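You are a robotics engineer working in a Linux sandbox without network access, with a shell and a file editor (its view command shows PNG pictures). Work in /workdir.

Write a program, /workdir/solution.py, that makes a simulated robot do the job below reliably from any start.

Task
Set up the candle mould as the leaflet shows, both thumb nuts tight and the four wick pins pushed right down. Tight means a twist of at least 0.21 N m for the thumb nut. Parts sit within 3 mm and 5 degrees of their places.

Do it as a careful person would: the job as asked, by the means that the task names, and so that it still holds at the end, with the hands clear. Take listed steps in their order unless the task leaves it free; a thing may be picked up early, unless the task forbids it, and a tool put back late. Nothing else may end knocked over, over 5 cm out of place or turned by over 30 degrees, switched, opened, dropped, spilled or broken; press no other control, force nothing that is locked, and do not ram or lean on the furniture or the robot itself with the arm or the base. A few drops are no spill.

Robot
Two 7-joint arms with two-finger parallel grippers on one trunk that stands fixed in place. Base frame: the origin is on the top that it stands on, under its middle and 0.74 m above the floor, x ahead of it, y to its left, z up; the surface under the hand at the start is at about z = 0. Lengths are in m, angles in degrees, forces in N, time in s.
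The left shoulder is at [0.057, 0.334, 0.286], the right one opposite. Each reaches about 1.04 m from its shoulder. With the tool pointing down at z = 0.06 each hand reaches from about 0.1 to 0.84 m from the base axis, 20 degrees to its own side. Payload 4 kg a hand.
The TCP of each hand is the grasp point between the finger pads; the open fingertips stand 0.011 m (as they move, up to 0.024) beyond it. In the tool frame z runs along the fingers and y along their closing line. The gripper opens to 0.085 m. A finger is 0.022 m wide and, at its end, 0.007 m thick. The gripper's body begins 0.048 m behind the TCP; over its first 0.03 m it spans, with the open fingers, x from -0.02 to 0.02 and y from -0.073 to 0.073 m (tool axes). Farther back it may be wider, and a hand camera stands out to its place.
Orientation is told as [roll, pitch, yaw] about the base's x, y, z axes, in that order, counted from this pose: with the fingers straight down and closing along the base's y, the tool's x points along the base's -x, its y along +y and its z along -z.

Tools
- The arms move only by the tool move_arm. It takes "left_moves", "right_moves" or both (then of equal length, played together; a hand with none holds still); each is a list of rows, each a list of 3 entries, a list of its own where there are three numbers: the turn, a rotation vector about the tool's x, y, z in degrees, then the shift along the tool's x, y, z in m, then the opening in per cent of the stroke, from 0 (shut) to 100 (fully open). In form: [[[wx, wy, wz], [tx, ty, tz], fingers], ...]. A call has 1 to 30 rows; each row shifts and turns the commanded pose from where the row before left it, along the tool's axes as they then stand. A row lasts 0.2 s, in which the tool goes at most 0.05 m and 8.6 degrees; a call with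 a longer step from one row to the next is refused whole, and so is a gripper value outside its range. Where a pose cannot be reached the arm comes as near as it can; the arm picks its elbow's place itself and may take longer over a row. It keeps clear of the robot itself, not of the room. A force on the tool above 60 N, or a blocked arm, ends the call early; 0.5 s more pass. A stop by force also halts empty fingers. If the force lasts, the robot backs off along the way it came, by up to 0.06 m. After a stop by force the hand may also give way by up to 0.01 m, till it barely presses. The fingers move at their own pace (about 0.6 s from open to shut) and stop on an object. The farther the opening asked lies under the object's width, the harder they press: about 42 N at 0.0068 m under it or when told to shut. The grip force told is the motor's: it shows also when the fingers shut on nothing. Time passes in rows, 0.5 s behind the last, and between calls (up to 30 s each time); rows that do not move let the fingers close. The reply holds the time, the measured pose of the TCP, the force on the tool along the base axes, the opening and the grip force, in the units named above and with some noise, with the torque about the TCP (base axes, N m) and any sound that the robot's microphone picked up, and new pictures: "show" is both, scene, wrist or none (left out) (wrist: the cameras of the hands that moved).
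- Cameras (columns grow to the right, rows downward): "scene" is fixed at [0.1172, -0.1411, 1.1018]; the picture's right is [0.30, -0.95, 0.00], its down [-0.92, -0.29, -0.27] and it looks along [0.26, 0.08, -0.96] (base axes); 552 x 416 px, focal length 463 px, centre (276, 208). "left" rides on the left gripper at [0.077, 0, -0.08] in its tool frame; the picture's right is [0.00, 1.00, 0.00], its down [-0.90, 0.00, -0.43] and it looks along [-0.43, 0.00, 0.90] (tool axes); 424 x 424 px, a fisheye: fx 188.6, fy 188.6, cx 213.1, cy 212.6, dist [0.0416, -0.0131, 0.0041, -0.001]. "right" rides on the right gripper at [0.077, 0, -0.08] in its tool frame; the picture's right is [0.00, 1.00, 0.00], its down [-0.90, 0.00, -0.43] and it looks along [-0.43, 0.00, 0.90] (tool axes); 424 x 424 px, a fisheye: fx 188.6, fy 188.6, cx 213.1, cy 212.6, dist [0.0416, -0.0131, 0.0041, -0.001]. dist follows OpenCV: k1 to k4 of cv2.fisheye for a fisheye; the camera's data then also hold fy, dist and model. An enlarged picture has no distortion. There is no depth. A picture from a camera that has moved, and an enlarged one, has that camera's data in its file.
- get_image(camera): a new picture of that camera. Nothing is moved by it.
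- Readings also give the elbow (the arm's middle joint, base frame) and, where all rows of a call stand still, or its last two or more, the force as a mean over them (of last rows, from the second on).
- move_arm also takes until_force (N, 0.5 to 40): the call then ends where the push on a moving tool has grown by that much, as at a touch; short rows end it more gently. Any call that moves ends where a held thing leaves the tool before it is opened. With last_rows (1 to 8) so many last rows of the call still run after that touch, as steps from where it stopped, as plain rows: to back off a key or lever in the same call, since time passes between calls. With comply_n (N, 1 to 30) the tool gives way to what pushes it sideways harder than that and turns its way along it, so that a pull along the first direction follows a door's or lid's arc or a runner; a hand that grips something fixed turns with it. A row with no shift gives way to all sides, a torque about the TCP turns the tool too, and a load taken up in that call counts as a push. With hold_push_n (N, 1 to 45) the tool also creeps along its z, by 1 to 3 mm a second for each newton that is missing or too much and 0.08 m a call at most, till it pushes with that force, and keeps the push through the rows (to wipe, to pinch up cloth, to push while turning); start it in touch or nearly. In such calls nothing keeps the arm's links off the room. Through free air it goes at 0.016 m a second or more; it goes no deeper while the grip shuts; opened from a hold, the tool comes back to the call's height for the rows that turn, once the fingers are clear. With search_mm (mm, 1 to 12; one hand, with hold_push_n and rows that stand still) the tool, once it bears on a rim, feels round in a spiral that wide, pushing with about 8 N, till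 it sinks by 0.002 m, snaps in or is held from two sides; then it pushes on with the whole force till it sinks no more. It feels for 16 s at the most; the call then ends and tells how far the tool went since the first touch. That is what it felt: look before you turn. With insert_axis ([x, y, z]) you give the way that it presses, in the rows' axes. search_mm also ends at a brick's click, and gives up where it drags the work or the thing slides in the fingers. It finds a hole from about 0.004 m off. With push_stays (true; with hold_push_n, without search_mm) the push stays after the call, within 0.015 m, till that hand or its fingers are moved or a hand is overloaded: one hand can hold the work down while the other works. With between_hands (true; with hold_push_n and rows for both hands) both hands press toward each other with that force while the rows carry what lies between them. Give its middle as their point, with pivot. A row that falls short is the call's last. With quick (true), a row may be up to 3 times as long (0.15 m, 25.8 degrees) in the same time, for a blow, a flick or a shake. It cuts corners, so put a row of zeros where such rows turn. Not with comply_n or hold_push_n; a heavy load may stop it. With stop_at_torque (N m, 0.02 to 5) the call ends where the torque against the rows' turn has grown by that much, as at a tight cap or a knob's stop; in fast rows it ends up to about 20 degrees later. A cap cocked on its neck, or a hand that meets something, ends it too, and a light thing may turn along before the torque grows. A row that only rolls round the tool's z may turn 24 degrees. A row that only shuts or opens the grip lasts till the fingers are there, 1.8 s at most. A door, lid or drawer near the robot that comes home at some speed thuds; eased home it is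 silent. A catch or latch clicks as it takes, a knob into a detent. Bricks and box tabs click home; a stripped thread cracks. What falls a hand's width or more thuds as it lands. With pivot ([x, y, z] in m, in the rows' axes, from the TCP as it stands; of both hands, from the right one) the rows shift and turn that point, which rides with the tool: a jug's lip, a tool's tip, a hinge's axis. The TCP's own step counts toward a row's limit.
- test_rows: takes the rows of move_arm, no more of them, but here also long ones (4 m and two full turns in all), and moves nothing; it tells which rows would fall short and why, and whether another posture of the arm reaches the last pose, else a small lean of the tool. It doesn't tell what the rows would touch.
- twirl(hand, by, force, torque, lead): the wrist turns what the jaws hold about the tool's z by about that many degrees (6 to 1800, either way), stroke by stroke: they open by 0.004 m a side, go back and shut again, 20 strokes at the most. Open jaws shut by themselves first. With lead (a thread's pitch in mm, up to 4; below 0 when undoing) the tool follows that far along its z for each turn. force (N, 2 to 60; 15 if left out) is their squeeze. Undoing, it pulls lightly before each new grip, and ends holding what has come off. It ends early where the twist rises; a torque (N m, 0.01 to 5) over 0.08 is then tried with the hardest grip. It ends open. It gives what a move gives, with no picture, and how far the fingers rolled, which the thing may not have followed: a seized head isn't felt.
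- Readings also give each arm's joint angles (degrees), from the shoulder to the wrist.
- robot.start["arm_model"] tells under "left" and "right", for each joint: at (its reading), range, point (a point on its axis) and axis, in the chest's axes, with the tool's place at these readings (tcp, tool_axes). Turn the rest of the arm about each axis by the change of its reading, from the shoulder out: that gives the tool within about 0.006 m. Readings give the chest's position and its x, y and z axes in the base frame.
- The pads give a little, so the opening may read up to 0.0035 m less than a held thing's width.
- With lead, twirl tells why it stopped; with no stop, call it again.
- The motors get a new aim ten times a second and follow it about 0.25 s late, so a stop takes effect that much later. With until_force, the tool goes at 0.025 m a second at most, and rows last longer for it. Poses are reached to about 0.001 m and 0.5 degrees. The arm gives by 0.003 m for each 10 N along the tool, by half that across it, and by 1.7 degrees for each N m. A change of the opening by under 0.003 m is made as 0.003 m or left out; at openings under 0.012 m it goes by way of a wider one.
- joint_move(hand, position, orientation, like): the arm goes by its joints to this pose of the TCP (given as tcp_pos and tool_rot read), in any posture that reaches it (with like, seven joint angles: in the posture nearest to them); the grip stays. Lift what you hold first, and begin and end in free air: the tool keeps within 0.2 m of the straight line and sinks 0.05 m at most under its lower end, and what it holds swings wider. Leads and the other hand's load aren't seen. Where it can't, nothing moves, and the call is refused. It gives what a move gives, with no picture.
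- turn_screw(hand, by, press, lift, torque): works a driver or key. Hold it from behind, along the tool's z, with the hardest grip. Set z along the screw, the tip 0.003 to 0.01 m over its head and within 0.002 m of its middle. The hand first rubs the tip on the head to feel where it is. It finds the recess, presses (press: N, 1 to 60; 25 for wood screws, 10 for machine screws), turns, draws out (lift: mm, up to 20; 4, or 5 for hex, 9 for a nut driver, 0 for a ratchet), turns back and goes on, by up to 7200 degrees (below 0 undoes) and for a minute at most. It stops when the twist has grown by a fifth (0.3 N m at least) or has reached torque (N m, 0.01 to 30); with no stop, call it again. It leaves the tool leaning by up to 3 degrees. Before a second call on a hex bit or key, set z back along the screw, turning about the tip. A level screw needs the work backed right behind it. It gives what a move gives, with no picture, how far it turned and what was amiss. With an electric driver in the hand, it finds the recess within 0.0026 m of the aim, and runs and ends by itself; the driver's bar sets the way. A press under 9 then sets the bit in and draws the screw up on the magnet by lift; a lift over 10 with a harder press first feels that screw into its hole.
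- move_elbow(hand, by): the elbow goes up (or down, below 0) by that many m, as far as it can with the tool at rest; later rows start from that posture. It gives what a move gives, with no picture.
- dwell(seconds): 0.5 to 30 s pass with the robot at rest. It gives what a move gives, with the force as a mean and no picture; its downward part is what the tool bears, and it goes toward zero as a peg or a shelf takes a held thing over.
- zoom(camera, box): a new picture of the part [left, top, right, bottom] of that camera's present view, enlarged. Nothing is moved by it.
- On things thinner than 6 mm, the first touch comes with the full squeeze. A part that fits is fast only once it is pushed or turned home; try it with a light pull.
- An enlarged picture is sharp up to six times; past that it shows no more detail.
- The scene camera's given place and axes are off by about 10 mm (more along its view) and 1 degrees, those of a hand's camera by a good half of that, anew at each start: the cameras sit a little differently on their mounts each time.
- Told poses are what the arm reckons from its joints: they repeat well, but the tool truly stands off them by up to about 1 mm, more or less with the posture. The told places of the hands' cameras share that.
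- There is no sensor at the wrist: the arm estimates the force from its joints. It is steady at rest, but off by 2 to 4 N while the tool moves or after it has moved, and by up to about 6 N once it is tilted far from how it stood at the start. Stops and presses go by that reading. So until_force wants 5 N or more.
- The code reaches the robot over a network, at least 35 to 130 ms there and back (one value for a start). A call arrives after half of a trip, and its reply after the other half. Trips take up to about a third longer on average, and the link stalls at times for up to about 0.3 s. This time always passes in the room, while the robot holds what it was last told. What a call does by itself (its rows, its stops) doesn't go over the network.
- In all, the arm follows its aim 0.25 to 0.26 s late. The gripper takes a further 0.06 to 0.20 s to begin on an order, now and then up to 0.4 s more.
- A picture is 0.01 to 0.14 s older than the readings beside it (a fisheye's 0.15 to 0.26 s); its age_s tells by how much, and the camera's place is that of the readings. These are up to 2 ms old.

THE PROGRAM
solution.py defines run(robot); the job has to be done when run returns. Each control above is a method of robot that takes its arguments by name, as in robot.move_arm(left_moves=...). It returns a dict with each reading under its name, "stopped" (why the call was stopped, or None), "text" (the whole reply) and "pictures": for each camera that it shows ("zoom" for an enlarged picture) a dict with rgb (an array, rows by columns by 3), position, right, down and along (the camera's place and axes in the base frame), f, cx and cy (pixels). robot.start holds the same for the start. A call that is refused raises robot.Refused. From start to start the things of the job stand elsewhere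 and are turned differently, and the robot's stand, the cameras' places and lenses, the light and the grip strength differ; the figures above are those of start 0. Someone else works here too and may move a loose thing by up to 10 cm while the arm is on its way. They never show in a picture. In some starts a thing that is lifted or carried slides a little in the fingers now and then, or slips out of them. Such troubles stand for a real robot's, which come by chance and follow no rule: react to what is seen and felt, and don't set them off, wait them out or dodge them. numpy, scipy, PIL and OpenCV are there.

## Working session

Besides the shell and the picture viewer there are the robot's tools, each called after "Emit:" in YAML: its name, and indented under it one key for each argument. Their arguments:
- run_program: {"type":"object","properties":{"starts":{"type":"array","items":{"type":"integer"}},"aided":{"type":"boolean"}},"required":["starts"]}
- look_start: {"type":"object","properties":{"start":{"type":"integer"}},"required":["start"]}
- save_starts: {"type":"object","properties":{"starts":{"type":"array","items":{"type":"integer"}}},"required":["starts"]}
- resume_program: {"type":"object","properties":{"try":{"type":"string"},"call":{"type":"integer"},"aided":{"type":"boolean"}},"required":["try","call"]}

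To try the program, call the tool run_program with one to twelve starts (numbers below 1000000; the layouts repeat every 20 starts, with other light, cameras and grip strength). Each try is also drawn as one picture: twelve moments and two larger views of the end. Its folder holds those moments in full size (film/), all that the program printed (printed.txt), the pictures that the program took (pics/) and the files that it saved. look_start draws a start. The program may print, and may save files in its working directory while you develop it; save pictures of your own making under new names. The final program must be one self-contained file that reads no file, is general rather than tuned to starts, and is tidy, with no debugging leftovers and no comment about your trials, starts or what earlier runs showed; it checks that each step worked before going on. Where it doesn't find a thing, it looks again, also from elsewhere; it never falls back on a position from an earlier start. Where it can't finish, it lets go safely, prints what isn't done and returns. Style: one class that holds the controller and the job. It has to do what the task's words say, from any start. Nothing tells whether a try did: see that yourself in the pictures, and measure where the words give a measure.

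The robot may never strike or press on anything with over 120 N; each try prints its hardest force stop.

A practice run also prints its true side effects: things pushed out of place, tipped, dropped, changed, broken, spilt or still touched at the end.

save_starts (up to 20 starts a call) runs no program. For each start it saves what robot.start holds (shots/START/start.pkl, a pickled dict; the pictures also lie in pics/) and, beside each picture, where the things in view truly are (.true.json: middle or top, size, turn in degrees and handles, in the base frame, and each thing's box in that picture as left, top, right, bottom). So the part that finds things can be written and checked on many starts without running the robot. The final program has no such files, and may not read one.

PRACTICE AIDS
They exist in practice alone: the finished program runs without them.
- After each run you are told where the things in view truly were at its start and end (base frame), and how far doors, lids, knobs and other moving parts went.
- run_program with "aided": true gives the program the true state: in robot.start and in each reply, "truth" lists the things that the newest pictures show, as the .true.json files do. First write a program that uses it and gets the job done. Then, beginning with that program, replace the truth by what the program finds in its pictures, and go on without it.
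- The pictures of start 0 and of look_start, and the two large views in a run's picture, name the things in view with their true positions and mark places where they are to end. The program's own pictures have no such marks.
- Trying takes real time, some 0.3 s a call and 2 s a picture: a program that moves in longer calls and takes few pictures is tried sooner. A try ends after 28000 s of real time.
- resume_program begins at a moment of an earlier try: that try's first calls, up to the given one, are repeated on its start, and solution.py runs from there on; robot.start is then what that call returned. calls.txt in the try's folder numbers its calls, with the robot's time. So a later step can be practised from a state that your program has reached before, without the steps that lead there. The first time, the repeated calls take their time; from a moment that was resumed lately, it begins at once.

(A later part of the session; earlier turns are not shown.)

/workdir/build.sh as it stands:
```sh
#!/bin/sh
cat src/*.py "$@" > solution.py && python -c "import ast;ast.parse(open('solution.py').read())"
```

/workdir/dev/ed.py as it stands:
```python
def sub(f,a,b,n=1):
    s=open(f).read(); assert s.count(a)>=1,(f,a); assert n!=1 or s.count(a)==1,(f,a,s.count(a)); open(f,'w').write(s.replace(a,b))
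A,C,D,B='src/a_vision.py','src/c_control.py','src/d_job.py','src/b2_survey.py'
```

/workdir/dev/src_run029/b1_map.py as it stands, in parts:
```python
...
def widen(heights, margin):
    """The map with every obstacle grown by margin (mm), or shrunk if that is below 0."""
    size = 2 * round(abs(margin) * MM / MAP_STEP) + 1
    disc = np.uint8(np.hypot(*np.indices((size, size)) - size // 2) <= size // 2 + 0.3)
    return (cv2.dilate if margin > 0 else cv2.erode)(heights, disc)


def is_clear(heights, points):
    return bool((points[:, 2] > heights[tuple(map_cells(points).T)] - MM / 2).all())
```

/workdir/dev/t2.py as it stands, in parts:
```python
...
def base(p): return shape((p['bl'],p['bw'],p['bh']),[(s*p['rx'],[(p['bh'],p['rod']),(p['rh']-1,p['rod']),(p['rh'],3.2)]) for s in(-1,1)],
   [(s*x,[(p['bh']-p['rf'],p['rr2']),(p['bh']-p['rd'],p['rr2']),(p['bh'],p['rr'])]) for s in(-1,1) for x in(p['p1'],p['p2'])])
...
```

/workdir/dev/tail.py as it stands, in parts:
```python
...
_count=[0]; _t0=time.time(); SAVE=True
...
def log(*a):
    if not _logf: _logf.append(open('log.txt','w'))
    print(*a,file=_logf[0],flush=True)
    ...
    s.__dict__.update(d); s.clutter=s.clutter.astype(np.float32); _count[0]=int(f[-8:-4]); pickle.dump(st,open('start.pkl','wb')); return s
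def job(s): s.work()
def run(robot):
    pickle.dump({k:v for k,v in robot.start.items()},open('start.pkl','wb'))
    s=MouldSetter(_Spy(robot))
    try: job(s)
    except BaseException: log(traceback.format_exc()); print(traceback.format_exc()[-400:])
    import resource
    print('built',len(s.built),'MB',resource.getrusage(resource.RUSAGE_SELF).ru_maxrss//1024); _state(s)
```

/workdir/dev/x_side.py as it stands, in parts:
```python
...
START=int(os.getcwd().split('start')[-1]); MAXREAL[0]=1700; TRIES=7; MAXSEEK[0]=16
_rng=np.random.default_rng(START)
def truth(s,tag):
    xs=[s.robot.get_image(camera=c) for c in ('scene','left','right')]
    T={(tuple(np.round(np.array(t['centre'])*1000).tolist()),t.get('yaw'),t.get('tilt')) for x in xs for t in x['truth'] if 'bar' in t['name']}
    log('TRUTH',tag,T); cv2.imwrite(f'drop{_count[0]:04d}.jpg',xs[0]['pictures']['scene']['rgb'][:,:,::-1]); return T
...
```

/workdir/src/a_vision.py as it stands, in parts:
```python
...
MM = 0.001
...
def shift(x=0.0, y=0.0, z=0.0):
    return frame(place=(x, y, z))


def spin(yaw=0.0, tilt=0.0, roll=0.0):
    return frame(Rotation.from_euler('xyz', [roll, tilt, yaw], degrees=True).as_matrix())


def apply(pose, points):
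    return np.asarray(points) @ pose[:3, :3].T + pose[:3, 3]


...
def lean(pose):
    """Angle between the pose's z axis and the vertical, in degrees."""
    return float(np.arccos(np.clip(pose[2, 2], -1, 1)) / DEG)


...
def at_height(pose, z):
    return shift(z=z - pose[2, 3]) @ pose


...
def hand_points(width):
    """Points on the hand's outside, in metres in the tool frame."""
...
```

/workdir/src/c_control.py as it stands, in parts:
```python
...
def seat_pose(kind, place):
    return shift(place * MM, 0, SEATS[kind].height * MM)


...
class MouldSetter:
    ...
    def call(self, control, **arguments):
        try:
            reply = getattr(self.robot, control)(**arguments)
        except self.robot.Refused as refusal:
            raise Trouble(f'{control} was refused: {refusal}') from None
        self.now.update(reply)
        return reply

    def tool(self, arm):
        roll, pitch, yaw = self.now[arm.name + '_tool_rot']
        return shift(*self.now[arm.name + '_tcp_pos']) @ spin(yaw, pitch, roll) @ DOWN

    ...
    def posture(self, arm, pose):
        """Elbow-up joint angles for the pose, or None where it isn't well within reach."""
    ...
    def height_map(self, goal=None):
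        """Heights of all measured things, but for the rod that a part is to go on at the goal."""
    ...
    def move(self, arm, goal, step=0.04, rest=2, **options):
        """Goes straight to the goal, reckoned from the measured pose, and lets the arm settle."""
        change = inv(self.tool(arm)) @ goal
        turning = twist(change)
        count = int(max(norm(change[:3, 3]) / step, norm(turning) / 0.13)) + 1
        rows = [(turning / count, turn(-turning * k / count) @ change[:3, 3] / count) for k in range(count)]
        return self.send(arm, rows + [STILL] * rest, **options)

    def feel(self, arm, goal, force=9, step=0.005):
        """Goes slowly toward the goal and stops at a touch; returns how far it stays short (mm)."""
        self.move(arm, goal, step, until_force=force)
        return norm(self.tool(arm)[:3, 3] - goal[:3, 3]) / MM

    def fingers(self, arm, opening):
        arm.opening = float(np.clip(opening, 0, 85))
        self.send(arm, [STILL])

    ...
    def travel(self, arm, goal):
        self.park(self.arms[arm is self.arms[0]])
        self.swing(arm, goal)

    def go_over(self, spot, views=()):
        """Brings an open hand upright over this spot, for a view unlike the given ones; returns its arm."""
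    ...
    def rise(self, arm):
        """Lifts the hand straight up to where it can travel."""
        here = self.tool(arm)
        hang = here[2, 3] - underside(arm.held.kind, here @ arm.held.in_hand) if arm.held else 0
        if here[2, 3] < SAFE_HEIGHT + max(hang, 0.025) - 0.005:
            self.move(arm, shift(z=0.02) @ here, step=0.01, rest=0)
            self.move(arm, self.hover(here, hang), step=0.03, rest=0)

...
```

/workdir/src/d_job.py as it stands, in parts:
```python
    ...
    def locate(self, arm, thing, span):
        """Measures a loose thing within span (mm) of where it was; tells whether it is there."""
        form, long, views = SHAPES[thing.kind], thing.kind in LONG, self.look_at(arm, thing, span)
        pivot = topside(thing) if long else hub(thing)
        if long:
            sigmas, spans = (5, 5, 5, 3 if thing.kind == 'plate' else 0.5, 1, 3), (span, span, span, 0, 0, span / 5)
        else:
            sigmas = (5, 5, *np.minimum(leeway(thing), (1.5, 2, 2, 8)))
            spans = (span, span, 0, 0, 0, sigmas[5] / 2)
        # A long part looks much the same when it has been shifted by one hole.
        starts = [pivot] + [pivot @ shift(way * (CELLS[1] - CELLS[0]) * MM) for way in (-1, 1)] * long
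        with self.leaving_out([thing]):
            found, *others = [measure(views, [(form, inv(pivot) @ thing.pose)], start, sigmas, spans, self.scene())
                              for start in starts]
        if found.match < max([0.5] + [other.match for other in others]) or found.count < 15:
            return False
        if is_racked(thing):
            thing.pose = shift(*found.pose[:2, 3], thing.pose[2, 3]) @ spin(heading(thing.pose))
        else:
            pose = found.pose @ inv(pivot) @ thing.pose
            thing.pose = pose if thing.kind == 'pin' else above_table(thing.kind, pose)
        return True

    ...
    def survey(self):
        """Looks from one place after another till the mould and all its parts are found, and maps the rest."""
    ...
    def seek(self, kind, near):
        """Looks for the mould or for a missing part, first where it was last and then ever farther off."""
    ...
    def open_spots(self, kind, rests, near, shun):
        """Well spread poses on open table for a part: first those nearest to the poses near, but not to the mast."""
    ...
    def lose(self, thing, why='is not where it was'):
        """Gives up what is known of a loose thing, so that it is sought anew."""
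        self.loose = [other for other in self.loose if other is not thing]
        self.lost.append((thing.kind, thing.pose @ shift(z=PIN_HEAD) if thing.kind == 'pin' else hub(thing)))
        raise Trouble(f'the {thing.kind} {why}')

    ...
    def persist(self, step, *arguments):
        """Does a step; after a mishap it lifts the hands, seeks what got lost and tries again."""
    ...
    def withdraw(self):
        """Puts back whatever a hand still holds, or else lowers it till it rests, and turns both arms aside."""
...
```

```bash
cd /workdir && for n in 293 294 296; do d=runs/030_start$n; echo $d; grep -a -B16 -m1 "^!!" $d/log.txt | cut -c1-220; done; diff <(cat dev/src_run029/a_vision.py) src/a_vision.py
```

```text
runs/030_start293
  find_base 3s True [390.7  75.1   0. ][-0.   0.  88.4]
  take_stock 12s 4 charts base [390.7  75.1   0. ][-0.   0.  88.4] pla[254.1  52. ]1.96 bar[468.9  52.4]1.81 pin[ 441.5 -309.1]1.71 pin[ 441.7 -231.7]1.70 pin[ 441.9 -192.6]1.68 pin[ 441.4 -270.2]1.68 tub[450.4 456.1]1.7
  choose 0s left cost 4.9 pick 4.2 put 0.0 w20 tilt 0 bar at [468.9  52.5   9.7] lean 0
      #63 t97 move_ l  [413.4 453.2 419.9] [ 0.1  0.1 44.1] F[-1.7  1.6  1.7] T[-15 -10  -6] w31.6 g0 
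      #64 t102 joint l  [471.2  51.6 224.7] [ 6.9 -0.2 89.1] F[-0.4  1.5  2.1] T[-10  11   1] w31.6 g0 
    fit locate bar #66 [ 0.  -1.3  2.2][0.  0.6 0.1] m0.91 n787
    fit locate bar #66 [ 0.1 -1.4  2.5][0.  0.1 0. ] m0.78 n624
    fit locate bar #66 [-0.2 -1.3  1.8][0.  0.8 0. ] m0.84 n571
      #69 t105 move_ l  [473.1  53.2 224.8] [ 7.1  0.5 89.7] F[-0.5  0.6  0.4] T[ 2 -2 -9] w31.6 g0 
      #70 t112 move_ l until=9 [472.1  52.7  62.4] [ 7.   0.2 89.4] F[-1.5 -0.4  2.2] T[ 14 -18   5] w31.6 g0 
    fit locate bar #71 [ 1.3 -0.1 -0.7][ 0.  -0.3  0.1] m0.76 n222
    fit locate bar #71 [ 0.9 -0.3 -0.4][ 0.  -0.1  0.2] m0.59 n191
    fit locate bar #71 [ 0.2 -0.1  0.6][0.  0.1 0.2] m0.77 n151
    fit locate bar #74 [ 1.3  0.  -0.9][ 0.  -0.3  0.1] m0.76 n222
    fit locate bar #74 [ 2.6  0.1 -2.6][ 0.  -0.3  0.1] m0.49 n167
    fit locate bar #74 [ 1.2  0.2 -0.5][ 0.  -0.2  0.2] m0.76 n152
!! fetch: RuntimeError the bar is not where it was
runs/030_start294
  find_base 3s True [386.4 -49.9   0. ][ 0. -0. 86.]
  take_stock 12s 4 charts base [386.4 -49.9   0. ][ 0. -0. 86.] pla[254.6 -51.2]1.83 bar[474.5 -51.5]1.76 pin[ 439.4 -293. ]1.75 pin[ 439.9 -331.5]1.66 pin[ 440.4 -408.9]1.64 pin[ 440.8 -371.2]1.62 tub[313.6 250.5]1.84 t
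  choose 0s left cost 1.6 pick 1.0 put 0.0 w20 tilt 0 bar at [474.5 -51.5   9. ] lean 0
      #63 t68 move_ l  [414.1 348.3 420.4] [ 0.   0.1 44.9] F[-1.4  0.8  0. ] T[ -9 -19   8] w32.7 g0 
      #64 t73 joint l  [474.3 -51.8 224.9] [ 0.  -0.2 89.8] F[-1.3  0.7 -1.5] T[-5  1  6] w32.7 g0 
    fit locate bar #66 [-0.1 -0.3  3.7][0.  0.4 0.1] m0.92 n790
    fit locate bar #66 [ 0.  -0.4  3.6][ 0.  -0.   0.1] m0.79 n610
    fit locate bar #66 [-0.2 -0.2  3.5][0.  0.7 0. ] m0.84 n561
      #69 t76 move_ l  [474.2 -51.5 224.8] [ 0.1  0.5 90.3] F[-1.   0.5 -0.9] T[  3 -27   1] w32.7 g0 
      #70 t83 move_ l until=9 [475.2 -51.   62.1] [ 0.   0.5 89.8] F[-1.3 -0.1  0.4] T[ 15 -23  12] w32.7 g0 
    fit locate bar #71 [ 0.9 -0.4 -0.3][-0.  -0.2 -0. ] m0.87 n486
    fit locate bar #71 [ 0.9 -0.3 -0.8][ 0.  -0.4 -0. ] m0.73 n408
    fit locate bar #71 [ 1.1 -0.4 -0.4][ 0.  -0.1 -0.1] m0.88 n323
    fit locate bar #74 [ 0.9 -0.3 -0.7][-0.  -0.3 -0. ] m0.84 n478
    fit locate bar #74 [14.  -0.2 -1.6][ 0.  -0.8 -0. ] m0.71 n388
    fit locate bar #74 [ 1.3 -0.3 -0.7][ 0.  -0.2 -0.1] m0.87 n334
!! fetch: RuntimeError the bar is not where it was
runs/030_start296
      #129 t224 move_ l  [364.2 133.  419.8] [-0.2 -0.2 45.5] F[0.2 2.3 0.7] T[-27   4  -8] w85.3 g0 
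  take_stock 3s 7 charts base [349.5  69.7   0. ][-0.   0.  92.9] pla[255.6  51. ]1.85 bar[464.9  53. ]1.86 pin[ 441.9 -191.7]1.81 pin[ 442. -309.]1.78 pin[ 441.9 -231.4]1.74 pin[ 442.1 -269.6]1.74 tub[368.2 312.9]1.75 t
  choose 0s left cost 0.4 pick 0.0 put 0.0 w20 tilt 0 bar at [464.9  53.    8.9] lean 0
      #137 t229 move_ l  [364.2 133.1 419.8] [-0.2 -0.2 45.5] F[0.1 2.4 0.7] T[-29   2  -8] w32.1 g0 
      #138 t232 joint l  [464.6  52.9 224.8] [-0.1 -0.3 95.6] F[ 0.7  0.9 -0.3] T[-10  17  -4] w32.1 g0 
    fit locate bar #140 [1.6 1.6 3.2][-0.   0.2 -0.1] m0.92 n803
    fit locate bar #140 [1.7 1.6 2.9][-0.  -0.  -0.1] m0.80 n629
    fit locate bar #140 [1.6 1.5 2.9][-0.   0.2 -0.1] m0.84 n570
      #143 t235 move_ l  [463.6  54.7 224.8] [ 0.1  0.4 95.5] F[ 1.4  1.7 -1. ] T[-20  24  -2] w32.1 g0 
      #144 t243 move_ l until=9 [463.4  54.7  59.8] [-0.2  0.1 95.5] F[1.  1.1 0.9] T[-6 19 -3] w32.1 g0 
    fit locate bar #145 [-0.3 -0.  -0.3][ 0.  -0.3  0. ] m0.86 n394
    fit locate bar #145 [-0.  -0.  -0.8][ 0.  -0.3  0. ] m0.67 n334
    fit locate bar #145 [-0.  -0.  -0.3][ 0.  -0.3  0. ] m0.86 n265
    fit locate bar #148 [-0.2  0.1 -0.6][ 0.  -0.3  0. ] m0.86 n392
    fit locate bar #148 [12.7  0.1 -0.9][ 0.  -0.6  0. ] m0.63 n321
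    fit locate bar #148 [-0.   0.1 -0.4][ 0.  -0.3  0. ] m0.87 n281
!! fetch: RuntimeError the bar is not where it was
189,190c189,190
<     'bar': shape((305, 20, 10), holes=[(x, [(6.5, 1.9), (10, 5.25)]) for x in CELLS]
<                  + [(x, [(8, 4.5), (10, 6.5)]) for x in RODS]),
---
>     'bar': shape((305, 20, 10), holes=[(x, [(0, 1.9), (6.5, 1.9), (10, 5.25)]) for x in CELLS]
>                  + [(x, [(0, 4.5), (8, 4.5), (10, 6.5)]) for x in RODS]),
```

```bash
cd /workdir; python - <<'EOF'
import glob,re
for f in sorted(glob.glob('runs/029_*/log.txt')+glob.glob('runs/030_*/log.txt')):
    L=open(f,errors='ignore').read().split('\n'); i=0; out=[]; z=None
    while i<len(L):
        m=re.match(r'\s+#\d+ t\d+ \w+ [lr] .*?\[\s*([-\d.]+)\s+([-\d.]+)\s+([-\d.]+)',L[i])
        if m: z=float(m[3])
        m=re.match(r'\s+fit locate (bar|plate) #(\d+).* m([\d.]+) n(\d+)',L[i])
        if m:
            t=[re.match(r'\s+fit locate (bar|plate) #(\d+).* m([\d.]+) n(\d+)',l) for l in L[i:i+3]]
            if all(t):
                ms=[float(x[3]) for x in t]; ns=[int(x[4]) for x in t]; k=1+(ms[2]>ms[1])
                out.append(f"{m[1][0]}{'H' if z>150 else 'l'}{ms[0]:.2f}{ms[0]-ms[k]:+.2f}({ns[0]}/{ns[k]})"); i+=2
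        i+=1
    print(f[5:17],' '.join(out))
EOF
```

```text
029_start280 pH0.96+0.12(1582/1136) pl0.92+0.15(1094/885) bH0.90+0.16(519/331) bl0.87+0.00(264/183) bl0.85+0.01(260/194) bH0.24+0.04(186/115) bH0.61-0.01(518/463) bH0.38-0.03(340/304) bH0.30-0.04(257/225) bl0.50+0.00(279/254) bl0.52+0.04(268/245) bH0.52-0.08(277/388) bl0.59-0.03(345/262) bl0.48-0.09(231/161) bH0.40-0.02(347/287) bH0.36+0.04(306/250) bl0.17-0.36(90/153) bl0.52+0.08(211/127) bl0.58-0.02(254/180) bl0.53-0.04(146/186) bH0.41-0.01(366/298) bH0.24-0.22(108/161) bl0.37+0.05(121/116) bl0.61-0.01(199/112) bH0.41-0.04(363/304) bH0.45-0.04(254/166) bl0.33-0.04(116/155) bl0.32-0.22(102/164)
029_start281 bH0.93+0.10(813/576) bl0.88+0.06(487/331) bH0.49+0.01(338/293) pH0.95+0.15(1390/951) pl0.97+0.15(1157/793) pH0.93+0.12(1670/1202) pH0.95+0.14(1350/993) pl0.93+0.07(856/630) bH0.46+0.00(606/569) bH0.53-0.02(312/292) bH0.32+0.02(36/29) bH0.47+0.04(414/337) bH0.51+0.01(340/266) bH0.52+0.02(341/261) bH0.53+0.02(344/290)
029_start282 bH0.94+0.11(837/577) bl0.89+0.01(436/305) bH0.93+0.11(923/726) pH0.96+0.14(1597/1123) pl0.94+0.05(988/697)
029_start283 pH0.95+0.13(1603/1182) pl0.93+0.04(1053/723) bH0.90+0.12(466/310) bl0.89+0.03(392/278)
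029_start284 bH0.89+0.17(519/326) bl0.88+0.05(278/185) bH0.92+0.15(654/440) pH0.97+0.12(1602/1141) pl0.93+0.03(1063/732) bH0.94+0.11(836/581) bl0.91+0.04(506/354)
029_start285 pH0.93+0.13(1566/1087) pl0.93+0.04(913/647) bH0.91+0.12(530/355) bl0.90+0.02(354/226)
029_start286 pH0.95+0.14(1565/1114) pl0.91+0.12(1063/729) bH0.92+0.11(798/546) bl0.91+0.09(511/344)
029_start287 pH0.94+0.11(1273/895) pl0.91+0.12(1056/846) pH0.93+0.15(1833/1327) pH0.95+0.11(1532/1046) pl0.92+0.17(999/650) bH0.90+0.14(530/354) bl0.88+0.07(311/195) bH0.39-0.12(346/353) bH0.66+0.02(486/409) bH0.90+0.12(635/433) bH0.93+0.13(804/623) bl0.88+0.07(468/306)
029_start288 pH0.95+0.14(1277/877) pl0.94+0.18(1050/688) bH0.87+0.11(487/390) bl0.85+0.01(267/192)
029_start289 pH0.97+0.11(1578/1094) pl0.92+0.15(1063/679) bH0.92+0.10(809/634) bl0.91+0.02(456/317) bH0.90+0.08(880/672) bH0.93+0.12(812/564) bl0.93+0.01(457/313)
030_start290 bH0.90+0.08(770/554) bl0.88+0.06(530/336)
030_start291 bH0.93+0.09(811/572) bl0.90+0.02(482/328)
030_start292 bH0.91+0.07(794/570) bl0.87+0.01(431/303)
030_start293 bH0.91+0.07(787/571) bl0.76-0.01(222/151) bl0.76+0.00(222/152)
030_start294 bH0.92+0.08(790/561) bl0.87-0.01(486/323) bl0.84-0.03(478/334)
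030_start295 bH0.93+0.09(793/550) bl0.90+0.12(541/360)
030_start296 bH0.92+0.08(803/570) bl0.86+0.00(394/265) bl0.86-0.01(392/281)
030_start297 bH0.88+0.09(504/348) bl0.87+0.07(368/240)
030_start298 bH0.93+0.09(807/572) bl0.88+0.05(469/295)
```

```bash
cd /workdir && cat > /tmp/e.py <<'EOF'
exec(open('dev/ed.py').read())
sub(D,'''        if found.match < max([0.5] + [other.match for other in others]) or found.count < 15:
            return False
''','''        if any(other.match > max(found.match + 0.05, 0.6) for other in others):
            self.lose(thing)
        if found.match < 0.5 or found.count < 15:
            return False
''')
EOF
python /tmp/e.py
grep -a -A8 "choose" runs/030_start290/log.txt | tail -3 | cut -c1-200; grep -a -B8 DROPPED runs/030_start290/log.txt | cut -c1-200;  grep -a -B8 -A5 DROPPED runs/030_start295/log.txt | cut -c1-200
```

```text
      #82 t121 move_ r  [476.6  49.4 225.1] [  0.2   0.4 -90.3] F[-0.8  0.5  0.3] T[-13 -15   0] w32.5 g0 
      #83 t129 move_ r until=9 [476.1  49.2  60.2] [  0.2   0.5 -90.3] F[ 0.7 -0.1  0.6] T[ 0 22 11] w32.5 g0 
    fit locate bar #84 [-0.2  0.2 -0.1][-0.   0.4 -0. ] m0.88 n530
      #89 t134 move_ r  [476.2  49.4  58.3] [ -0.4   0.2 -90.3] F[ 0.8 -1.1 -6.2] T[ 11  14 -22] w20.1 g41 
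      #90 t136 move_ r  [476.   50.  225.5] [ -0.4   0.1 -90.3] F[ 0.   1.  -6.1] T[-16  -9 -13] w20.1 g41 
    fit look_in_hand bar #91 [0.1 0.1 1. ][-0.   0.4  0.1] m0.85 n160
      #92 t140 joint r  [296.7 136.3 320.9] [   0.    -0.1 -106.1] F[ 1.5 -0.7 -4.7] T[17 30 -3] w20.1 g41 
      #93 t145 joint r  [547.  454.9 257.3] [ 69.7  -0.5 -62.2] F[ 0.   0.6 -2.3] T[-9 23 -2] w20.1 g41 
      #95 t154 move_ r until=9 [546.3 450.5  61.9] [ 69.1  -1.3 -62.2] F[ 0.  1. -6.] T[ 6 -2 -2] w20.1 g41 
      #96 t155 move_ r  [548.7 458.3  91.6] [ 70.4   0.  -61.7] F[-0.6  2.1  0.8] T[ 22  -5 -38] w45.6 g0 
      #97 t156 move_ r  [515.3 438.8 101.1] [ 70.4  -0.1 -61.8] F[-0.6  0.5 -0.3] T[ 23  -3 -15] w45.6 g0 
DROPPED 70 [569.2 466.8  73.8]
    fit look_in_hand bar #79 [ 0.7  0.  -0.6][ 0.  -0.1  0.1] m0.84 n171
      #80 t148 joint l  [456.6 394.8 320.6] [ -0.1  -0.3 167. ] F[ 0.1 -0.6 -7.5] T[ 13 -16  10] w20.0 g40 
      REFUSED joint_move it found no way there; nothing moved
      #81 t152 joint l  [318.8 481.9 231.2] [-12.7 -40.2 -67.6] F[-1.8 -0.9 -5.7] T[  3 -17   7] w20.0 g41 
      #82 t157 joint l  [244.6 577.5 260.1] [-80.    0.3  61. ] F[-0.5 -3.8 -8.5] T[-31 -42  49] w20.0 g40 
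      #84 t166 move_ l until=9 [245.1 577.5  76.6] [-79.8   0.2  61.4] F[-0.9 -1.9 -6.4] T[-18 -13  20] w20.0 g41 
      #85 t167 move_ l  [245.4 577.3  75.7] [-79.7   0.2  61.4] F[ 0.  -2.6 -6.6] T[-18 -15  30] w46.0 g2 
      #86 t169 move_ l  [210.6 595.9  83. ] [-79.7   0.2  61.4] F[ 0.  -3.9 -6.3] T[  1 -16  51] w46.0 g2 
DROPPED -80 [265.8 565.5  71.6]
      #88 t172 move_ l  [210.7 596.2 102.9] [-79.7   0.2  61.4] F[-2.3 -3.4 -8.2] T[-23 -42  43] w46.0 g2 
      #89 t174 move_ l  [210.  595.6 225.1] [-79.5   0.3  61.4] F[-0.2 -2.5 -8.5] T[-29 -48  24] w46.0 g2 
TRUTH dropped {((223.0, 589.0, 209.0), -119.0, 80)}
  SEEK bar [244.8 577.7  12. ]
      #93 t178 joint l  [165.7 563.2 420.2] [-0.2 -0.1 46.3] F[-2.4  1.  -2. ] T[-14 -34 -12] w45.5 g0  heard: thud
```

```bash
cd /workdir && python - <<'EOF'
s=open('dev/x_side.py').read()
a=s.index('def job(s):')
s=s[:a]+'''def job(s):
    time.sleep(30*(START%3)); s.survey(); seat=s.base@seat_pose('bar',0); res=[]
    arm=s.persist(s.take,'bar',seat)
    for rnd in range(7):
        done=False
        spots=[p for p in s.open_spots('bar',[spin(y) for y in (90,60,120,0)],(seat,),()) if abs(p[1,3])<.45][:12]
        for k in _rng.permutation(len(spots)):
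            for roll in _rng.permutation([-60,60,-70,70,50,-50]):
                pose=shift(z=_rng.uniform(.07,.16))@spots[k]@spin(180*_rng.integers(2),0,roll); tool=pose@inv(arm.held.in_hand)
                hm=widen(np.maximum(s.height_map(),s.clutter),10)
                if all(s.posture(arm,p) is not None for p in (tool,at_height(tool,.26))) and abs(s.posture(arm,tool)-s.posture(arm,at_height(tool,.26))).max()<1.2 and is_clear(hm,apply(tool,hand_points(60))):
                    try: s.travel(arm,at_height(tool,.26))
                    except Trouble: continue
                    done=True; break
            if done or not arm.held: break
        if not done: log('NO DROP POSE'); print('no pose'); break
        s.feel(arm,tool,step=.01); arm.held=None; s.fingers(arm,60); s.move(arm,s.tool(arm)@shift(z=-.04),step=.04); s.call('dwell',seconds=1.5)
        log('DROPPED',roll,pose[:3,3]*1000); s.rise(arm); s.go_over(spots[k]); T0=truth(s,'dropped'); near=shift(*tool[:2,3],.012)
        c0=_count[0]
        if any(t[2]>135 for t in T0):
            s.seek('bar',near); print('inverted; est lean',[round(lean(t.pose)) for t in s.loose if t.kind=='bar'])
            c,yaw,_=list(T0)[0]; s.loose=[t for t in s.loose if t.kind!='bar']+[Bag(kind='bar',askew=False,pose=shift(c[0]*MM,c[1]*MM)@spin(yaw))]
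        else: s.lost.append(('bar',near))
        try: arm=s.persist(s.take,'bar',seat)
        except Trouble as t: print('FAILED',T0,t); log('FAILED',t); break
        T=truth(s,'held'); print([t[2] for t in T0],'->',[t[2] for t in T],_count[0]-c0,'calls')
    s.withdraw()
'''
open('dev/x_side.py','w').write(s)
EOF
sh build.sh dev/tail.py dev/x_side.py
```

```text
(no output)
```

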